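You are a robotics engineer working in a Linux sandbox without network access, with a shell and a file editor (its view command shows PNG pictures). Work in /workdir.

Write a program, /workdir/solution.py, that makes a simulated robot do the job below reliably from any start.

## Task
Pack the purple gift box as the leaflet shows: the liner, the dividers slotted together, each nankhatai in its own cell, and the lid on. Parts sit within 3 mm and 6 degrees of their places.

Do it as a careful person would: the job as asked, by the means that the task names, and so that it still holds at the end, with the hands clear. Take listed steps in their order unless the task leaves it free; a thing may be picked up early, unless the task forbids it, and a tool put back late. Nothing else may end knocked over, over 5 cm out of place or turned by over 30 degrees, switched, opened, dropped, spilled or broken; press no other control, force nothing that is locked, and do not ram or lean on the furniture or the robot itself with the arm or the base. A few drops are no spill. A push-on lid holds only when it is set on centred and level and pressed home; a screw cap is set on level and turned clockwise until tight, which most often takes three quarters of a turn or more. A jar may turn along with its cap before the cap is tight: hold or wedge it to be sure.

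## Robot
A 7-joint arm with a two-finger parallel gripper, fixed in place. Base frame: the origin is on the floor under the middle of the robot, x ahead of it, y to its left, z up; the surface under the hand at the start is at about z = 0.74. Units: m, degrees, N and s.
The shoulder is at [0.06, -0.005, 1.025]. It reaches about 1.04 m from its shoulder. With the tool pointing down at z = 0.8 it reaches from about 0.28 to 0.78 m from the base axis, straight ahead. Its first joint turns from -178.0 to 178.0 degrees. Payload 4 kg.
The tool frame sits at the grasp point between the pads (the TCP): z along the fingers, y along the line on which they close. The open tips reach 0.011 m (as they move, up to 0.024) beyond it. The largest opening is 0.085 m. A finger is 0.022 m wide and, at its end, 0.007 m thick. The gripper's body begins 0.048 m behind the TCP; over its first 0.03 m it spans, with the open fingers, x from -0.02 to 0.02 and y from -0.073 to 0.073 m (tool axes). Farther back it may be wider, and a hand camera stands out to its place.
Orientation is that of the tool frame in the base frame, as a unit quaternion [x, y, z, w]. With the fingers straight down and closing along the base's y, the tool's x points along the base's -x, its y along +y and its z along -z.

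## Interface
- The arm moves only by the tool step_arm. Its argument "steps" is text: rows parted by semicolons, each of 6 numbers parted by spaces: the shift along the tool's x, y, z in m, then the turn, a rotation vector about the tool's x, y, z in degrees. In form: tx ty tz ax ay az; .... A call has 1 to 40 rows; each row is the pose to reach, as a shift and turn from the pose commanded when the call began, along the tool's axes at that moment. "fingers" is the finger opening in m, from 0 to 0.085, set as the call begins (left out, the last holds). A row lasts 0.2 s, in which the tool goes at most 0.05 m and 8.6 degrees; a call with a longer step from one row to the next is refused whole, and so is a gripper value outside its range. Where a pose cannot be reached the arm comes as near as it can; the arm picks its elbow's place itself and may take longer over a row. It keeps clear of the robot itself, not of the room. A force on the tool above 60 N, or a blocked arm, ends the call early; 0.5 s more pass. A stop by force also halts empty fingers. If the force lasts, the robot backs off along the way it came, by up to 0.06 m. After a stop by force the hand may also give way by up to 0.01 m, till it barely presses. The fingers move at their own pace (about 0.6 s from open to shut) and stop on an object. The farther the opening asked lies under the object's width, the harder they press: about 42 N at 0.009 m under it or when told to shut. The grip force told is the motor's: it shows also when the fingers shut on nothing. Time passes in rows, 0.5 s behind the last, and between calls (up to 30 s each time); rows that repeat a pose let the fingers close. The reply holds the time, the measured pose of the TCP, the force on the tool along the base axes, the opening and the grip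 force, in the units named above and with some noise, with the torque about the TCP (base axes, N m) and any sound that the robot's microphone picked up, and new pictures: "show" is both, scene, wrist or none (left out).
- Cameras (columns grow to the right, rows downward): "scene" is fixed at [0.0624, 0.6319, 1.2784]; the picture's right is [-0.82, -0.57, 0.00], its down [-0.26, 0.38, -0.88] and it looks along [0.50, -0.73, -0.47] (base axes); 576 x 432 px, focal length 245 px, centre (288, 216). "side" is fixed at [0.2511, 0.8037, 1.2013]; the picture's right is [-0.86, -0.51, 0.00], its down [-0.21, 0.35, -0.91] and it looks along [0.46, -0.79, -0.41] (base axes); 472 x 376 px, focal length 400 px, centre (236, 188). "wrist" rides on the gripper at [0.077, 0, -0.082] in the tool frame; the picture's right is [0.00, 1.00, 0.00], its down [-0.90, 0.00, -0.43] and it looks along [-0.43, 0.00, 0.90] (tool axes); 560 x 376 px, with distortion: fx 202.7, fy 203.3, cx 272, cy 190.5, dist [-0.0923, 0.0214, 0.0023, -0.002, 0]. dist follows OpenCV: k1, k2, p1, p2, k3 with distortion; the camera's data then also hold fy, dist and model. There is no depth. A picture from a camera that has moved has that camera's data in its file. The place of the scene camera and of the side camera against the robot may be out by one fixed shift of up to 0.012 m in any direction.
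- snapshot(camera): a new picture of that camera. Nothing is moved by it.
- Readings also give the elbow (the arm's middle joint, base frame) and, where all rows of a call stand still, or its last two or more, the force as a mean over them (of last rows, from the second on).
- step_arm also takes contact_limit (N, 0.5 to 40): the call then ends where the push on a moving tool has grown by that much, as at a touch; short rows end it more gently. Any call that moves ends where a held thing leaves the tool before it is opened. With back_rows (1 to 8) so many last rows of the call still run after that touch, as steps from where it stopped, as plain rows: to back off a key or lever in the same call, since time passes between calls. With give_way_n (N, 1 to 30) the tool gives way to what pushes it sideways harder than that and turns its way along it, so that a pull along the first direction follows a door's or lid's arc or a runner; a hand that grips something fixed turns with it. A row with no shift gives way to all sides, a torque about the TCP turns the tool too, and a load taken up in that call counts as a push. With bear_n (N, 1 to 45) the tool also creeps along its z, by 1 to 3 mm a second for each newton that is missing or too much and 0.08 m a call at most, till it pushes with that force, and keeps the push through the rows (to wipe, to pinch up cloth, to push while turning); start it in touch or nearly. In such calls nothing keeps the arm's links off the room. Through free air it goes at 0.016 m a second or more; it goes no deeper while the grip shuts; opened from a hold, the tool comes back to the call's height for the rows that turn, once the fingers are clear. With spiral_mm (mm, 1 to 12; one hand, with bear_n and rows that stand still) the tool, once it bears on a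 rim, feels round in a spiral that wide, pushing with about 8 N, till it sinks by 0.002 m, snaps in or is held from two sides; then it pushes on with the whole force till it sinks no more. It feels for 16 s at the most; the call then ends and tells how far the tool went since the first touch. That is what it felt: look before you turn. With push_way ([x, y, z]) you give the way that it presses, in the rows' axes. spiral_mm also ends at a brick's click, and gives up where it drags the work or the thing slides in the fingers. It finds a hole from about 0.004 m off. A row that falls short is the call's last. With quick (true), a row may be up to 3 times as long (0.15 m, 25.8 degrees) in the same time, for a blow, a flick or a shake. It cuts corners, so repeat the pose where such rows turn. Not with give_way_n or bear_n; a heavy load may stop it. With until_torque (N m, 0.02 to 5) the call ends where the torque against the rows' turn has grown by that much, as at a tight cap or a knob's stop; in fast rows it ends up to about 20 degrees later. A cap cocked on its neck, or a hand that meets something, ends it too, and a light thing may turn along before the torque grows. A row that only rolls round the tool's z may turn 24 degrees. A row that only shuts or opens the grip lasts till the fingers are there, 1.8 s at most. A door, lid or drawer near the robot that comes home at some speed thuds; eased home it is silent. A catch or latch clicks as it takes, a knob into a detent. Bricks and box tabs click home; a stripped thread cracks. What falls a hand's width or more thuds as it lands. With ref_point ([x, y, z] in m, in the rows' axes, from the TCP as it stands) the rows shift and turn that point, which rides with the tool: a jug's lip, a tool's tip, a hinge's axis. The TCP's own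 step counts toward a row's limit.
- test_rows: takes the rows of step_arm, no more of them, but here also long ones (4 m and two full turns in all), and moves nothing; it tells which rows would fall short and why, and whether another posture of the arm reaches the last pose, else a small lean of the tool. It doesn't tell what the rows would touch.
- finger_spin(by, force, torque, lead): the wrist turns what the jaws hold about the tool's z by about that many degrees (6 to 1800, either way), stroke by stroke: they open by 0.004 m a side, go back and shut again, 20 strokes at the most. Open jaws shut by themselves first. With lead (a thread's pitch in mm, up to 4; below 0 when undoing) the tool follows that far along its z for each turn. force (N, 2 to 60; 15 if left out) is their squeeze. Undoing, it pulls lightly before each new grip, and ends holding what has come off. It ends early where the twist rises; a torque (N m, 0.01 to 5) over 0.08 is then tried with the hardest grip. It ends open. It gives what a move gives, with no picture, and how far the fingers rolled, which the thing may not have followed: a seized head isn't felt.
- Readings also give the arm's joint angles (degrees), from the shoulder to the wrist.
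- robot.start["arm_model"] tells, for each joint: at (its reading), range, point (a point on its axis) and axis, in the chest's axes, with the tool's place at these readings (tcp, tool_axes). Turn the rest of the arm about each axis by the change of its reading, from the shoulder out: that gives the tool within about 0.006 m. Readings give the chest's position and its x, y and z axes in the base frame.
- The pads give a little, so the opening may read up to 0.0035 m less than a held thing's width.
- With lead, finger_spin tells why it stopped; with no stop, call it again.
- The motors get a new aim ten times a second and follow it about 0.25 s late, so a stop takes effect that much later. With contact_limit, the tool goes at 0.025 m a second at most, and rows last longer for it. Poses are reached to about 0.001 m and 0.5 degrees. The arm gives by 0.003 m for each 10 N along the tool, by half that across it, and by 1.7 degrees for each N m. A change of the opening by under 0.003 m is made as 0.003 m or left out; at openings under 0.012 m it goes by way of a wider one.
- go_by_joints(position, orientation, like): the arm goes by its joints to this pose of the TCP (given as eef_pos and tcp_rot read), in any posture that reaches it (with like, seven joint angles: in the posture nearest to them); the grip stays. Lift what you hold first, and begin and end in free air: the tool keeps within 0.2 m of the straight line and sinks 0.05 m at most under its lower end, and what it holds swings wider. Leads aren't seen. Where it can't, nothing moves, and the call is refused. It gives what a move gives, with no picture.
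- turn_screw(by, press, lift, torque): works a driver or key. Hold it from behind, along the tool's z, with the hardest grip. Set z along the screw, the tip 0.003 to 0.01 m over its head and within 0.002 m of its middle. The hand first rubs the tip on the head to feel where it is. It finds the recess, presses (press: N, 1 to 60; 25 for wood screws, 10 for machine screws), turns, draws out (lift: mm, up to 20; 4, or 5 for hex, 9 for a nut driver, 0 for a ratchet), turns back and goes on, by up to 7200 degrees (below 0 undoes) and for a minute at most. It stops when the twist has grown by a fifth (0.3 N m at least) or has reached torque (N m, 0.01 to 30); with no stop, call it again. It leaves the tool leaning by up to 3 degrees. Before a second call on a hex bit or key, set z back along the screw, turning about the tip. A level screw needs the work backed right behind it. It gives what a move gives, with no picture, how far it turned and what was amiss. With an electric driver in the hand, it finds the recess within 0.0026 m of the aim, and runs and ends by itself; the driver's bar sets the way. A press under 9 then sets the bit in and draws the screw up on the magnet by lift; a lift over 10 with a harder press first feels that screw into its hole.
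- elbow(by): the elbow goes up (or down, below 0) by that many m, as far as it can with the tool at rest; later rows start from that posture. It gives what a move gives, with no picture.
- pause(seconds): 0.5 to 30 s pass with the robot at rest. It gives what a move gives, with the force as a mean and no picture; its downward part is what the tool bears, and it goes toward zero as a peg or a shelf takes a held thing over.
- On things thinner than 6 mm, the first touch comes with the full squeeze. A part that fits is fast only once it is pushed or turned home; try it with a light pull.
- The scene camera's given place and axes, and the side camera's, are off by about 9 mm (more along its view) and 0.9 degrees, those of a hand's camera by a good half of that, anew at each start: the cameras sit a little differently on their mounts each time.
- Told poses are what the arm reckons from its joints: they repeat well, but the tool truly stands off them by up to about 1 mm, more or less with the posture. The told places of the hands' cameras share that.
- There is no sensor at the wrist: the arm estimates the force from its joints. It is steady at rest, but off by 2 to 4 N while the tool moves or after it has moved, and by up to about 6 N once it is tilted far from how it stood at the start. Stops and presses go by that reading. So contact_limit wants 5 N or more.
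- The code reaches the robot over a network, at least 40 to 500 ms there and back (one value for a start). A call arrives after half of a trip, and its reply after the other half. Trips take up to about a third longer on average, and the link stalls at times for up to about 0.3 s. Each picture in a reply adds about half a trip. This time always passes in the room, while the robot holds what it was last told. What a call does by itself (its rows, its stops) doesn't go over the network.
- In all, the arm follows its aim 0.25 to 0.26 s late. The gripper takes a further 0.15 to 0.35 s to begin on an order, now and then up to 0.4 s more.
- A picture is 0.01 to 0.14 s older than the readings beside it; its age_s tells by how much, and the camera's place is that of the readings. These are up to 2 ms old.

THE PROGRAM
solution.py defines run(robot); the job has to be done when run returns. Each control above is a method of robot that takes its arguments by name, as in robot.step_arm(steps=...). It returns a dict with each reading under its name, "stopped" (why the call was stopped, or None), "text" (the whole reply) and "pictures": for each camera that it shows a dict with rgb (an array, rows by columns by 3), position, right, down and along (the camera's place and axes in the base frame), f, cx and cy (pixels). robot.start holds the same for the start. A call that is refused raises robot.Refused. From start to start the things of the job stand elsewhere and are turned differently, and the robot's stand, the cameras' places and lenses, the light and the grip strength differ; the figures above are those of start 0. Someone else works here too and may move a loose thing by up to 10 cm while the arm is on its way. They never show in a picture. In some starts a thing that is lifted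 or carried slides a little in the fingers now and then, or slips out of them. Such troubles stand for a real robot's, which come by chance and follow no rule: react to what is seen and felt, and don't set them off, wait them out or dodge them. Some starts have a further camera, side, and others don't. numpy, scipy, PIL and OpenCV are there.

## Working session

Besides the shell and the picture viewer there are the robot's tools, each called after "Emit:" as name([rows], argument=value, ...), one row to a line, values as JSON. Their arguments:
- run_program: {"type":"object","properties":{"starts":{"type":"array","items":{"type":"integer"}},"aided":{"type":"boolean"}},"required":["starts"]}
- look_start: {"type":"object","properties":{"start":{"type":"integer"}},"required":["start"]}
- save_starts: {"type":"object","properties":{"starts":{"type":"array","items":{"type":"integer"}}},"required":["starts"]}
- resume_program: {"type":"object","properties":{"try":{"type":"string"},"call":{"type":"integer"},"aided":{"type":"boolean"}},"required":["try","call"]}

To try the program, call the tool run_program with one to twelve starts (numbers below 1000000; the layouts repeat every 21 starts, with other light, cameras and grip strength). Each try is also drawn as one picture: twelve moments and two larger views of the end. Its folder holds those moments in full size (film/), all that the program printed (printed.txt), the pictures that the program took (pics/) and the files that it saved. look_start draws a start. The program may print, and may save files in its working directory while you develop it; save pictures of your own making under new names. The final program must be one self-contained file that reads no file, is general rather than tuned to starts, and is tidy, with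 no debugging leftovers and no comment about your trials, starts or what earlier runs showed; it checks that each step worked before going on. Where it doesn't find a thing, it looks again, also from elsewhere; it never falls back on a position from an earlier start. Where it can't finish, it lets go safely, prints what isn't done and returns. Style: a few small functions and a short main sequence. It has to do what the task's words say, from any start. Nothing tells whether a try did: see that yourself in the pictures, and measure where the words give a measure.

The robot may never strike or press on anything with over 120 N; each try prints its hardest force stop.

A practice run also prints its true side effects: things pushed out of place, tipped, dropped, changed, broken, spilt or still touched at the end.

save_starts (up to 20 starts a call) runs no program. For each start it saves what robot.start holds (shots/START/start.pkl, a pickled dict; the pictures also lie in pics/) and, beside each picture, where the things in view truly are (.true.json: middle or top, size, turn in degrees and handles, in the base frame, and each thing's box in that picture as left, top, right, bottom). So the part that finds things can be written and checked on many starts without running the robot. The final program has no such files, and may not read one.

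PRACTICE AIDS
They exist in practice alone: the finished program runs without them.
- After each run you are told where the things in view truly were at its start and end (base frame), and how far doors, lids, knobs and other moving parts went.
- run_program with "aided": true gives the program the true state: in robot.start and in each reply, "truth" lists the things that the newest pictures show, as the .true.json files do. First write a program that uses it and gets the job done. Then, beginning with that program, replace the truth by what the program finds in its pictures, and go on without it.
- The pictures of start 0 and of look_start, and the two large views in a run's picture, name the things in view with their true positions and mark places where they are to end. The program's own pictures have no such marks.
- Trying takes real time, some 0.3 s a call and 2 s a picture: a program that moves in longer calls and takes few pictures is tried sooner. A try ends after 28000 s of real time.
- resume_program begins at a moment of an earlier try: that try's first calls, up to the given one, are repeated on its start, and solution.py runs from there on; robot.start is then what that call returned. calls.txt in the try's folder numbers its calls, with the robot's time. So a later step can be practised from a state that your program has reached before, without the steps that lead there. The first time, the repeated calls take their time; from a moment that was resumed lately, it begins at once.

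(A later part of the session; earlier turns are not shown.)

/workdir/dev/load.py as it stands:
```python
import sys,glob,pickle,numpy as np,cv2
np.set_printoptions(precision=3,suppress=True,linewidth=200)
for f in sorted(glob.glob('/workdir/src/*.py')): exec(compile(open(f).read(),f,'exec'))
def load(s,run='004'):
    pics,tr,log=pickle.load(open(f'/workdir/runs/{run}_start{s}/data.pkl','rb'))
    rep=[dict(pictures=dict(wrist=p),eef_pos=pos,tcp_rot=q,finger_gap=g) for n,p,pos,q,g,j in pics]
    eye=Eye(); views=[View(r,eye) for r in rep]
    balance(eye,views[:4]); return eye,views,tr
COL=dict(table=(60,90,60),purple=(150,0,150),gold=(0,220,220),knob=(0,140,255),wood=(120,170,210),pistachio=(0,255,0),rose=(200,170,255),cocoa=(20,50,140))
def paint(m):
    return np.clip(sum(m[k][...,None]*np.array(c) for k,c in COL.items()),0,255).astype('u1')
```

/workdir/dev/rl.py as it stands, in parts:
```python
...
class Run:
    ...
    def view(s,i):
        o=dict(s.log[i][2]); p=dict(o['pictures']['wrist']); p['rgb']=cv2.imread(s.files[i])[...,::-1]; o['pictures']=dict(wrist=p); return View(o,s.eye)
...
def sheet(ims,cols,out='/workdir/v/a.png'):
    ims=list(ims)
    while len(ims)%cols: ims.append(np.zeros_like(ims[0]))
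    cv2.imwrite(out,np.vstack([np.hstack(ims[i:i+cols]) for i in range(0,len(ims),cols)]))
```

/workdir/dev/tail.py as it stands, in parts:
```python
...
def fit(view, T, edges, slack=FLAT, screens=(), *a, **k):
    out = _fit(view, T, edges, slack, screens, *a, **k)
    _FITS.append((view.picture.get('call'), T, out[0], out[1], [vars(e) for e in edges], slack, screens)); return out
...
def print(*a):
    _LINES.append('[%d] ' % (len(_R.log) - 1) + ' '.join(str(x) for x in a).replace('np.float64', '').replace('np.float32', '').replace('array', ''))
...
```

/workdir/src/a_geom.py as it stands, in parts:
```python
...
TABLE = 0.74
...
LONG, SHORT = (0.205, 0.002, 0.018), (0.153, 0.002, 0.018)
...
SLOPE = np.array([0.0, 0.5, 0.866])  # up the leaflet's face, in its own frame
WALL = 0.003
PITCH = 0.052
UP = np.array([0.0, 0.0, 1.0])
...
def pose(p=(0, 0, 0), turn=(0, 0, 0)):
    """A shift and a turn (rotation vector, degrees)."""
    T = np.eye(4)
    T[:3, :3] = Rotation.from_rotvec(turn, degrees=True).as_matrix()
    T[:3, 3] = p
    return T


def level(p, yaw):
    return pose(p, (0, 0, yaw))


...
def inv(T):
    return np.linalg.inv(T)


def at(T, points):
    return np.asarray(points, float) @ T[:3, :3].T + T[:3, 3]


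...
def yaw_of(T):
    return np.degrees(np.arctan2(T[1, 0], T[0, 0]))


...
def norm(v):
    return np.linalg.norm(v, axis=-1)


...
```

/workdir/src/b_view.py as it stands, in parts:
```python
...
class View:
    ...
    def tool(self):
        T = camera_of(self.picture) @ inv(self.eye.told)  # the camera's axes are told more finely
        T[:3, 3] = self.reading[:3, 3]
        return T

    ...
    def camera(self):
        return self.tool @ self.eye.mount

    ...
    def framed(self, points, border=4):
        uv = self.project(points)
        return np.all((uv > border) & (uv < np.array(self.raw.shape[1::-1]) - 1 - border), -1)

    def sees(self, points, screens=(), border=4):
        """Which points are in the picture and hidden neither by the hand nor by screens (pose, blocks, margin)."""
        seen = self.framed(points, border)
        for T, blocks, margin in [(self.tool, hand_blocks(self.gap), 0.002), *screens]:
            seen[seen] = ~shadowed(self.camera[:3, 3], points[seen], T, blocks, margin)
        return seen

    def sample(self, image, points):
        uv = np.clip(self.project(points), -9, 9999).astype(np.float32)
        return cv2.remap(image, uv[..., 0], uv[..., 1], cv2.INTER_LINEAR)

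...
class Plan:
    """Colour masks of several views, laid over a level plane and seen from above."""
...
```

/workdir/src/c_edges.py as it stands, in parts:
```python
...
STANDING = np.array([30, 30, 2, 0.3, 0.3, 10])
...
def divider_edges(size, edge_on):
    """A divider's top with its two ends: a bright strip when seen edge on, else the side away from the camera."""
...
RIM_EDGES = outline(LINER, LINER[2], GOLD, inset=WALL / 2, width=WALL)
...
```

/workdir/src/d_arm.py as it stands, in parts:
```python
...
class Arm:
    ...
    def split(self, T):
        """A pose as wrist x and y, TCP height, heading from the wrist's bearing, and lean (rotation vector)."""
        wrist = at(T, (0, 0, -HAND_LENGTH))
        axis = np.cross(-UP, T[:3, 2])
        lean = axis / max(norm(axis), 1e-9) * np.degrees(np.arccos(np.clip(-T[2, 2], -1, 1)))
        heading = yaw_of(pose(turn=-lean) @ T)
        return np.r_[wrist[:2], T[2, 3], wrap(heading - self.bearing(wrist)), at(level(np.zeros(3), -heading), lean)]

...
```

View /workdir/v/a.png

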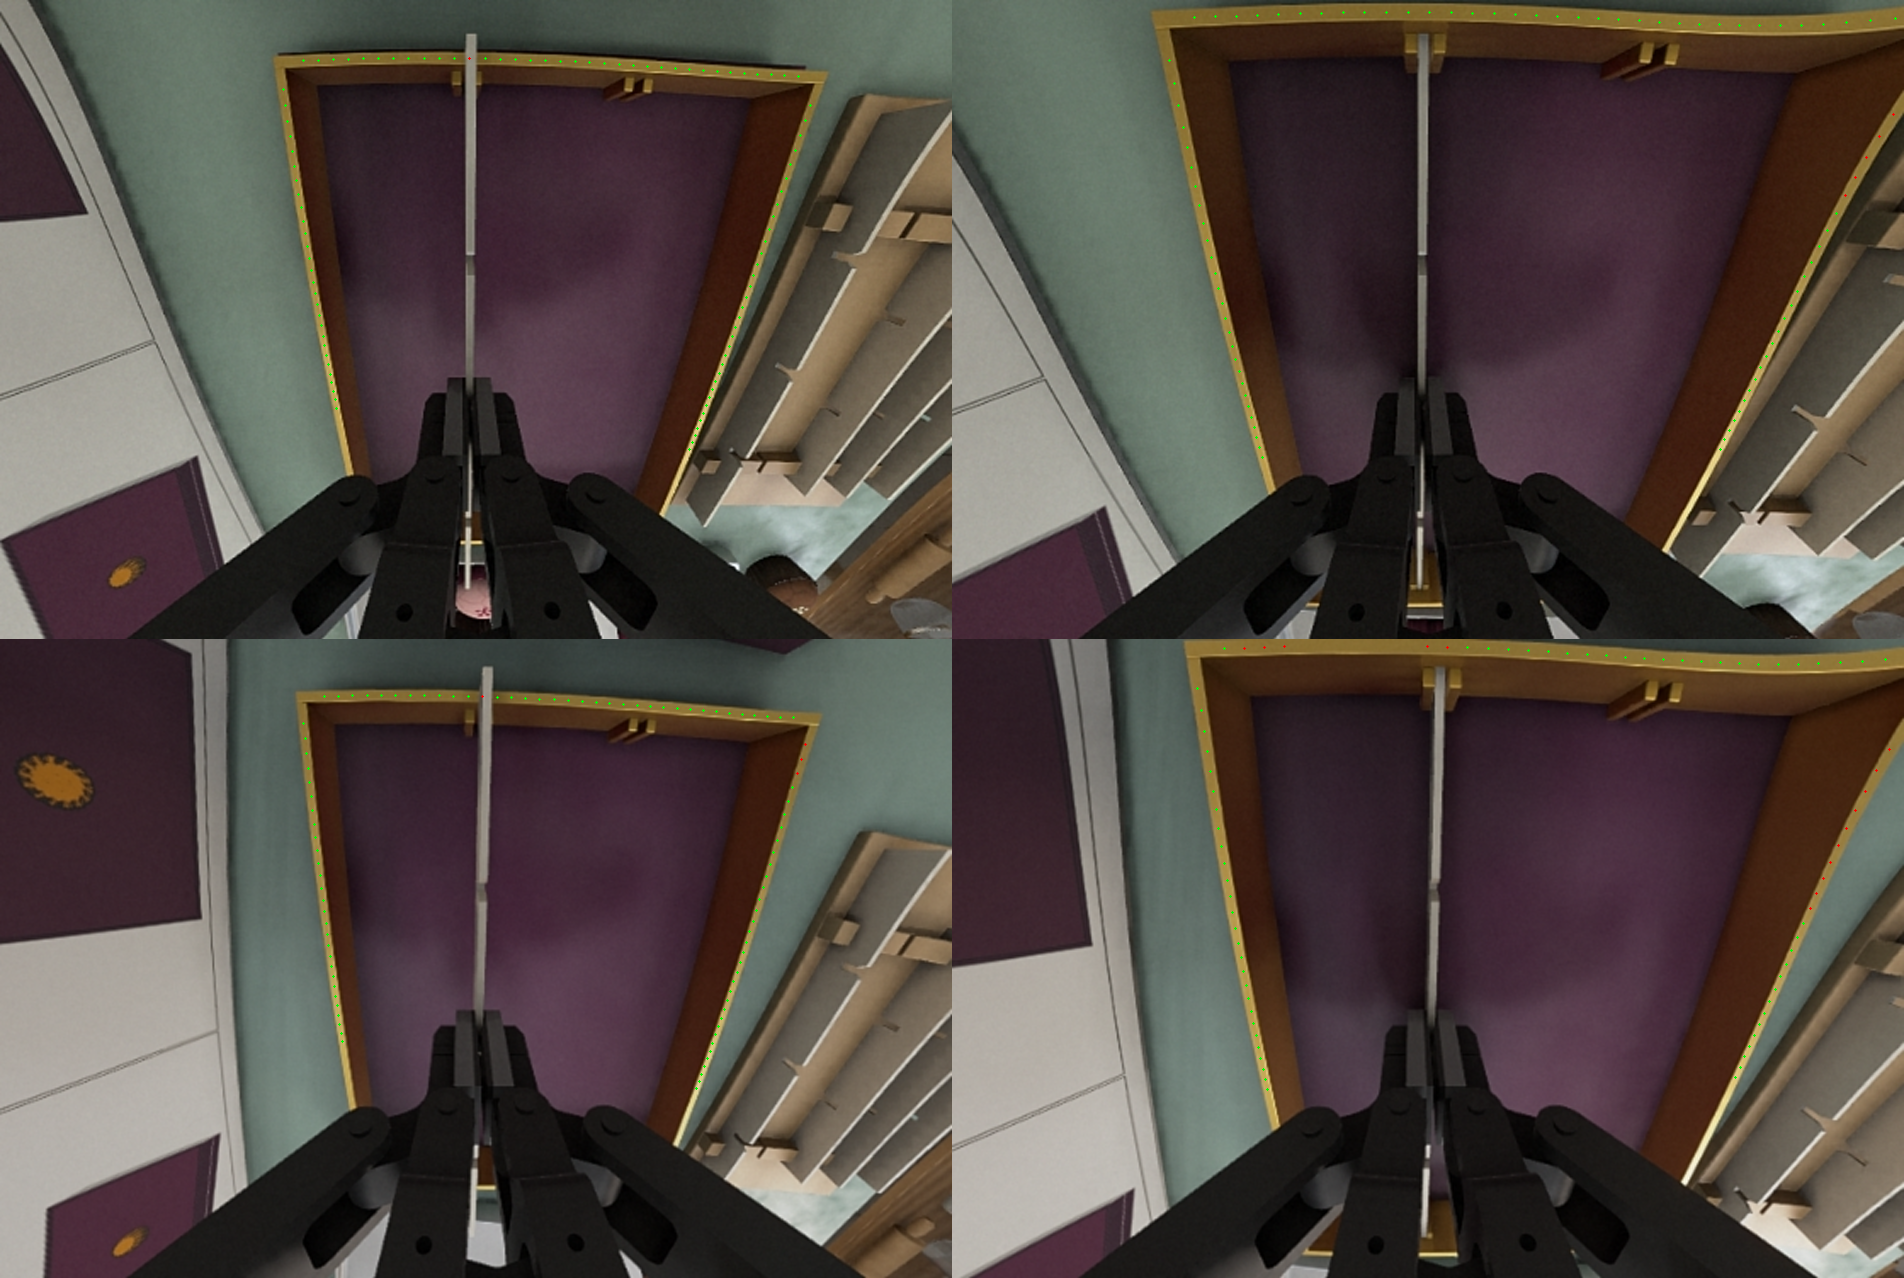

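```bash
cd /workdir && cat > dev/t8.py <<'E'
exec(open('/workdir/dev/rl.py').read())
ims=[]
for name,calls in (('009_start0',(46,47,48,49)),('009_start22',(45,46,47,48))):
    r=Run(name); e,B,L=pickle.load(open(f'/tmp/{name}.pkl','rb')); r.eye.__dict__.update(e)
    for c in calls:
        v=r.view(c); T,sh=fit(v,B@pose((0,0,0.004)),RIM_EDGES,STANDING)
        if at(inv(T),v.camera[:3,3])[0]<0: T=T@level((0,0,0),180)
        y0=np.sign(at(inv(T),v.camera[:3,3])[1])*0.026
        D0=T@pose((0,y0,v.tool[2,3]-0.024-0.005-0.744)); D,s2=fit(v,D0,divider_edges(LONG,True))
        print(name,c,'%.2f %.2f'%(sh,s2),'liner %.2f'%yaw_of(inv(B)@T),'div',(inv(T)@D)[:3,3]*1e3,'%.2f'%yaw_of(inv(T)@D),'tool %.2f'%yaw_of(inv(B)@v.tool))
        x,y=np.meshgrid(np.arange(0.110,0.088,-0.00005),np.arange(0.011,-0.011,-0.00005),indexing='ij')
        im=v.sample(np.clip(v.raw*1.3,0,255).astype('u1'),at(T,np.dstack([x,y+y0,0*x+0.018])))[...,::-1].copy()
        for k in range(-3,4): cv2.line(im,(220+20*k,0),(220+20*k,14),(0,0,255),1)
        ims.append(im)
sheet(ims,4)
E
OMP_NUM_THREADS=1 python3 dev/t8.py
```

```text
009_start0 46 1.00 1.00 liner 179.66 div [ 0.325 25.839 19.6  ] 0.68 tool -179.51
009_start0 47 0.99 1.00 liner -179.71 div [ 0.291 25.848 13.9  ] 0.04 tool -179.48
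009_start0 48 1.00 1.00 liner -179.70 div [ 0.288 25.874  5.5  ] 0.06 tool -179.48
009_start0 49 1.00 1.00 liner -179.74 div [ 0.332 26.374  0.4  ] 0.09 tool -179.50
009_start22 45 1.00 0.98 liner 179.90 div [-0.113 26.058 19.7  ] 0.47 tool -179.51
009_start22 46 0.99 0.98 liner -179.94 div [ 0.627 26.244 13.7  ] 0.19 tool -179.55
009_start22 47 1.00 1.00 liner -179.85 div [ 0.439 26.203  5.8  ] 0.15 tool -179.53
009_start22 48 0.95 1.00 liner -179.81 div [ 0.618 26.311  0.8  ] 0.14 tool -179.53
```

View /workdir/v/a.png

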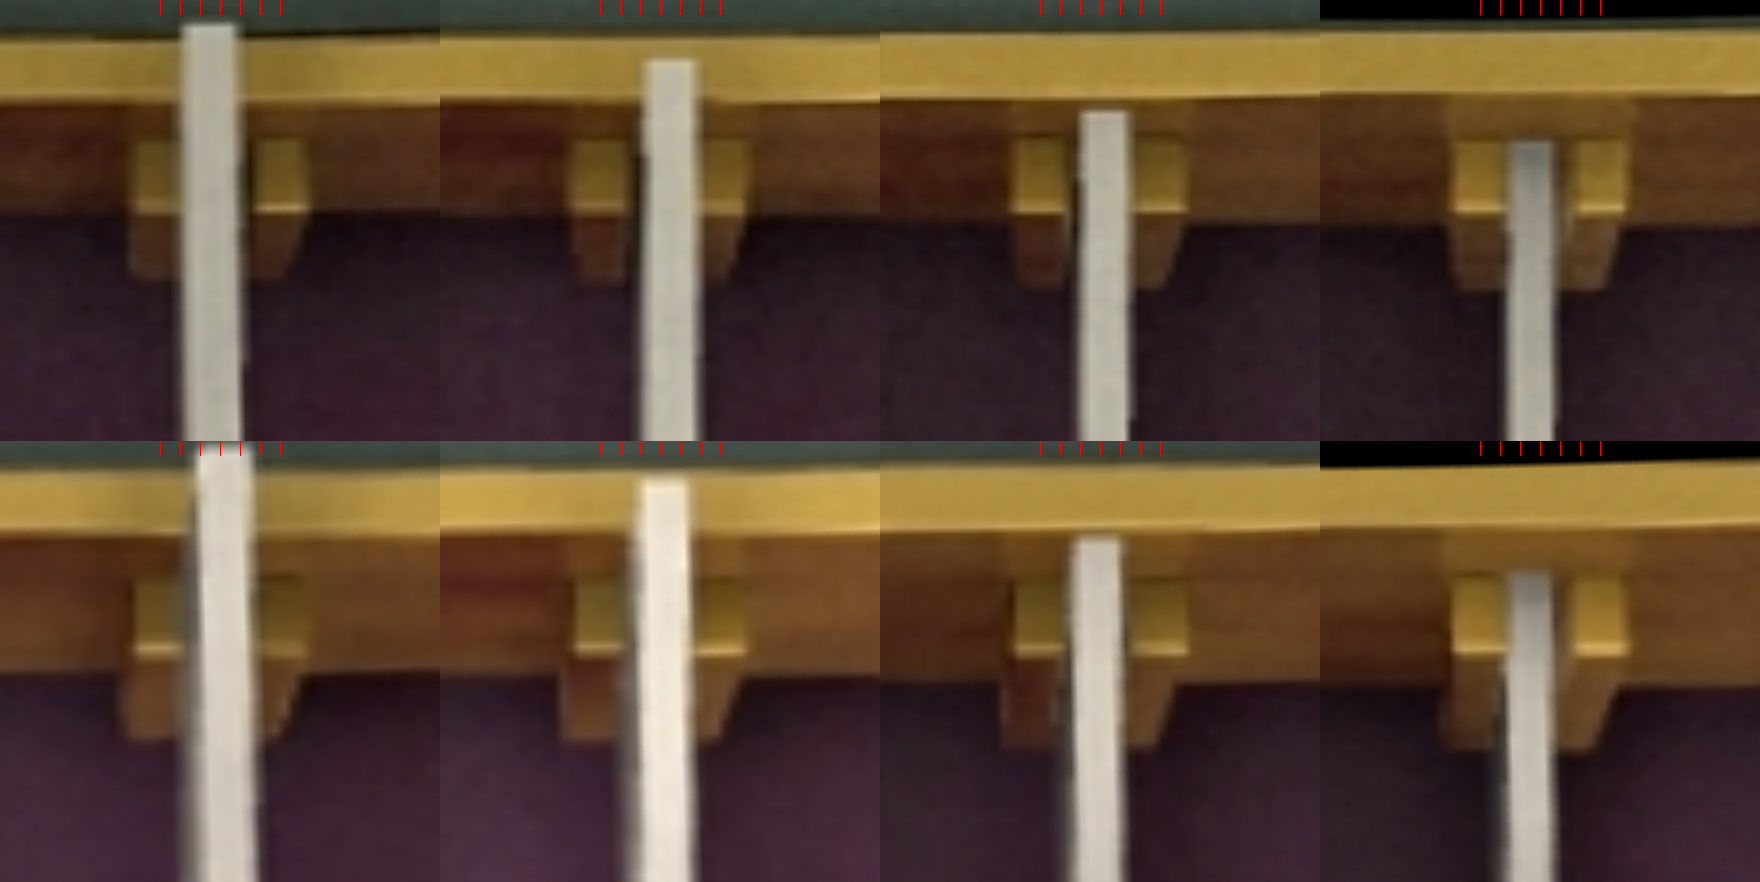

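```bash
cd /workdir && python3 - <<'E'
p='src/a_geom.py'; s=open(p).read()
s=s.replace("WALL = 0.003\n","CAKE = (0.042, 0.042, 0.028)\nWALL, FLOOR = 0.003, 0.004\n")
open(p,'w').write(s)
E
cat > src/g_cakes.py <<'E'


# ---------------------------------------------------------------- finding the nankhatai
FLAVOURS = ('pistachio', 'rose', 'cocoa')
FLOWER = dict(pistachio=(-1, 0, 0), rose=(0, -1, 0), cocoa=(0, 0, 1))  # how the flower on top stands out


class Cake:
    def __init__(self, flavour, p):
        self.flavour, self.p = flavour, p


def ring(step, inner, outer):
    """An averaging kernel."""
    ticks = np.arange(-round(outer / step), round(outer / step) + 1) * step
    r = np.hypot(*np.meshgrid(ticks, ticks))
    kernel = ((r >= inner) & (r < outer)).astype(np.float32)
    return kernel / kernel.sum()


def spot_cakes(plan):
    """Round patches of the three colours, as cakes on the table or on the tray."""
    def mean(mask, inner, outer):
        return cv2.filter2D(plan.masks[mask], -1, ring(plan.step, inner, outer))

    scores = np.array([mean(f, 0, 0.018) - mean(f, 0.025, 0.031) for f in FLAVOURS])
    best, table, cakes = scores.max(0), mean('table', 0.03, 0.042), []
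    while best.max() > 0.45:
        i = np.unravel_index(best.argmax(), best.shape)
        cakes.append(Cake(FLAVOURS[scores[:, i[0], i[1]].argmax()], np.r_[plan.points[i][:2], TABLE + FLOOR * (table[i] < 0.35)]))
        cakes[-1].score = best[i], table[i]
        best[norm(plan.points - plan.points[i]) < 0.035] = 0
    return cakes


def flower(view, flavour, top, reach=0.008):
    """Where the flower on a cake shows, level with top and within reach of it; None if it does not."""
    step, radius = 0.00025, 0.009
    ticks = np.arange(-reach - radius, reach + radius + step / 2, step)
    points = top + np.dstack([*np.meshgrid(ticks, ticks), np.zeros((len(ticks),) * 2)])
    image = view.sample(np.log(np.maximum(view.rgb, 0) + 6) @ np.float32(FLOWER[flavour]), points)
    inside = ticks[abs(ticks) < radius + step / 2]
    model = cv2.GaussianBlur((np.hypot(*np.meshgrid(inside, inside)) < 0.005).astype(np.float32), (0, 0), 3)
    score = cv2.matchTemplate(cv2.GaussianBlur(image, (0, 0), 4), model, cv2.TM_CCOEFF_NORMED)
    i = np.unravel_index(score.argmax(), score.shape)
    found = points[i[0] + len(inside) // 2, i[1] + len(inside) // 2]
    flower.score = score[i]
    return found if score[i] > 0.75 and view.framed(found[None])[0] else None
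E
cat > dev/t9.py <<'E'
exec(open('/workdir/dev/load.py').read())
cal=pickle.load(open('/workdir/dev/cal.pkl','rb')); ims=[]
for s in range(21,31):
    eye,views,tr=load(s); eye.mount=cal[s][0]
    P=Plan(views[:4],(0.6,0.25),0.5,TABLE+0.022,0.003); cakes=spot_cakes(P); im=paint(P.masks)
    T=[t for t in tr if 'nank' in t['name']]
    for c in cakes: cv2.circle(im,tuple(int(v) for v in (c.p[:2]-P.points[0,0,:2])/0.003),11,(255,255,255),1)
    ims.append(im[::-1]); errs=[];sc=[]
    for t in T:
        c=min(cakes,key=lambda c:norm(c.p[:2]-t['centre'][:2])); e=norm(c.p[:2]-t['centre'][:2])
        if e>0.008 or c.flavour not in t['name'] or abs(c.p[2]-t['foot_top_z'][0])>0.002: print('  bad',t['name'],t['centre'],'%.3f'%e,c.flavour,c.p,c.score)
        top=np.r_[t['centre'][:2],t['foot_top_z'][1]]
        for v in views[4:10]:
            d=top-v.camera[:3,3]
            if v.sees(top+np.array([[0.01,0,0],[-0.01,0,0],[0,.01,0],[0,-.01,0]])).all() and norm(d)<0.3 and -d[2]/norm(d)>0.7:
                f=flower(v,t['name'].split()[0],top+(0.003,-0.002,0)); sc.append(flower.score)
                if f is not None: errs.append((f-top)[:2]*1e3)
    print(s,[sum(c.flavour==f for c in cakes) for f in FLAVOURS],np.array([c.score[0] for c in cakes[8:]]),'flower',len(errs),len(sc),np.round(np.min(sc),2) if sc else '',np.abs(errs).max(0) if errs else '')
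cv2.imwrite('/workdir/v/a.png',np.vstack([np.hstack(ims[:5]),np.hstack(ims[5:])]))
E
OMP_NUM_THREADS=1 python3 dev/t9.py
```

```text
21 [4, 5, 4] [0.895 0.878 0.815 0.738 0.492] flower 3 3 0.83 [0. 1.]
  bad cocoa nankhatai [0.509, 0.189, 0.754] 0.098 rose [0.487 0.284 0.74 ] (np.float32(0.64074147), np.float32(0.9668547))
22 [4, 4, 2] [0.641 0.545] flower 1 1 0.84 [0.25 0.75]
  bad pistachio nankhatai [0.243, 0.466, 0.754] 0.014 pistachio [0.229 0.467 0.74 ] (np.float32(0.4784081), np.float32(0.63486844))
  bad pistachio nankhatai [0.28, 0.311, 0.758] 0.066 rose [0.337 0.278 0.744] (np.float32(0.99912196), np.float32(8.326673e-17))
  bad pistachio nankhatai [0.546, 0.369, 0.758] 0.001 pistachio [0.547 0.368 0.74 ] (np.float32(0.984363), np.float32(0.48224488))
  bad cocoa nankhatai [0.26, 0.21, 0.754] 0.103 rose [0.337 0.278 0.744] (np.float32(0.99912196), np.float32(8.326673e-17))
23 [3, 4, 2] [0.478] flower 3 3 0.8 [0.75 1.  ]
  bad pistachio nankhatai [0.976, 0.25, 0.754] 0.009 pistachio [0.967 0.248 0.74 ] (np.float32(0.8368354), np.float32(0.95633715))
24 [4, 4, 4] [0.875 0.867 0.849 0.837] flower 2 2 0.83 [1.   1.75]
  bad pistachio nankhatai [0.388, 0.09, 0.754] 0.098 cocoa [0.484 0.11  0.744] (np.float32(0.7989804), np.float32(0.008532072))
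  bad pistachio nankhatai [0.491, 0.192, 0.758] 0.071 rose [0.553 0.158 0.744] (np.float32(0.9076476), np.float32(-2.7755576e-17))
  bad rose nankhatai [0.415, 0.194, 0.754] 0.109 cocoa [0.484 0.11  0.744] (np.float32(0.7989804), np.float32(0.008532072))
25 [2, 3, 4] [0.799] flower 0 0  
  bad pistachio nankhatai [0.434, 0.166, 0.754] 0.127 cocoa [0.535 0.089 0.744] (np.float32(0.84621376), np.float32(0.09294048))
  bad rose nankhatai [0.53, 0.222, 0.758] 0.098 rose [0.604 0.158 0.744] (np.float32(0.92672986), np.float32(1.110223e-16))
  bad rose nankhatai [0.436, 0.08, 0.754] 0.099 cocoa [0.535 0.089 0.744] (np.float32(0.84621376), np.float32(0.09294048))
26 [3, 2, 4] [0.826] flower 0 2 0.71 
  bad pistachio nankhatai [0.43, 0.189, 0.754] 0.093 rose [0.52  0.164 0.744] (np.float32(0.76098406), np.float32(0.2497687))
27 [3, 4, 3] [0.879 0.761] flower 0 0  
  bad rose nankhatai [0.552, 0.21, 0.758] 0.067 cocoa [0.553 0.143 0.744] (np.float32(0.8989123), np.float32(1.3877788e-16))
  bad rose nankhatai [0.49, 0.219, 0.758] 0.070 cocoa [0.496 0.149 0.744] (np.float32(0.91199285), np.float32(1.5265567e-16))
28 [4, 2, 4] [0.866 0.832] flower 0 0  
  bad pistachio nankhatai [0.534, 0.18, 0.758] 0.099 rose [0.604 0.11  0.744] (np.float32(0.94790167), np.float32(8.326673e-17))
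  bad rose nankhatai [0.448, 0.012, 0.754] 0.110 pistachio [0.556 0.032 0.744] (np.float32(0.9982439), np.float32(0.16628547))
29 [3, 3, 3] [0.562] flower 1 2 0.6 [0.75 0.5 ]
  bad pistachio nankhatai [0.245, 0.252, 0.754] 0.126 rose [0.34  0.335 0.744] (np.float32(0.9954845), np.float32(0.034417402))
  bad pistachio nankhatai [0.312, 0.268, 0.754] 0.073 rose [0.34  0.335 0.744] (np.float32(0.9954845), np.float32(0.034417402))
  bad pistachio nankhatai [0.064, 0.417, 0.754] 0.121 rose [0.184 0.431 0.74 ] (np.float32(0.9889621), np.float32(0.7631579))
  bad cocoa nankhatai [0.26, 0.495, 0.758] 0.099 rose [0.184 0.431 0.74 ] (np.float32(0.9889621), np.float32(0.7631579))
30 [1, 4, 3] [] flower 0 0  
```

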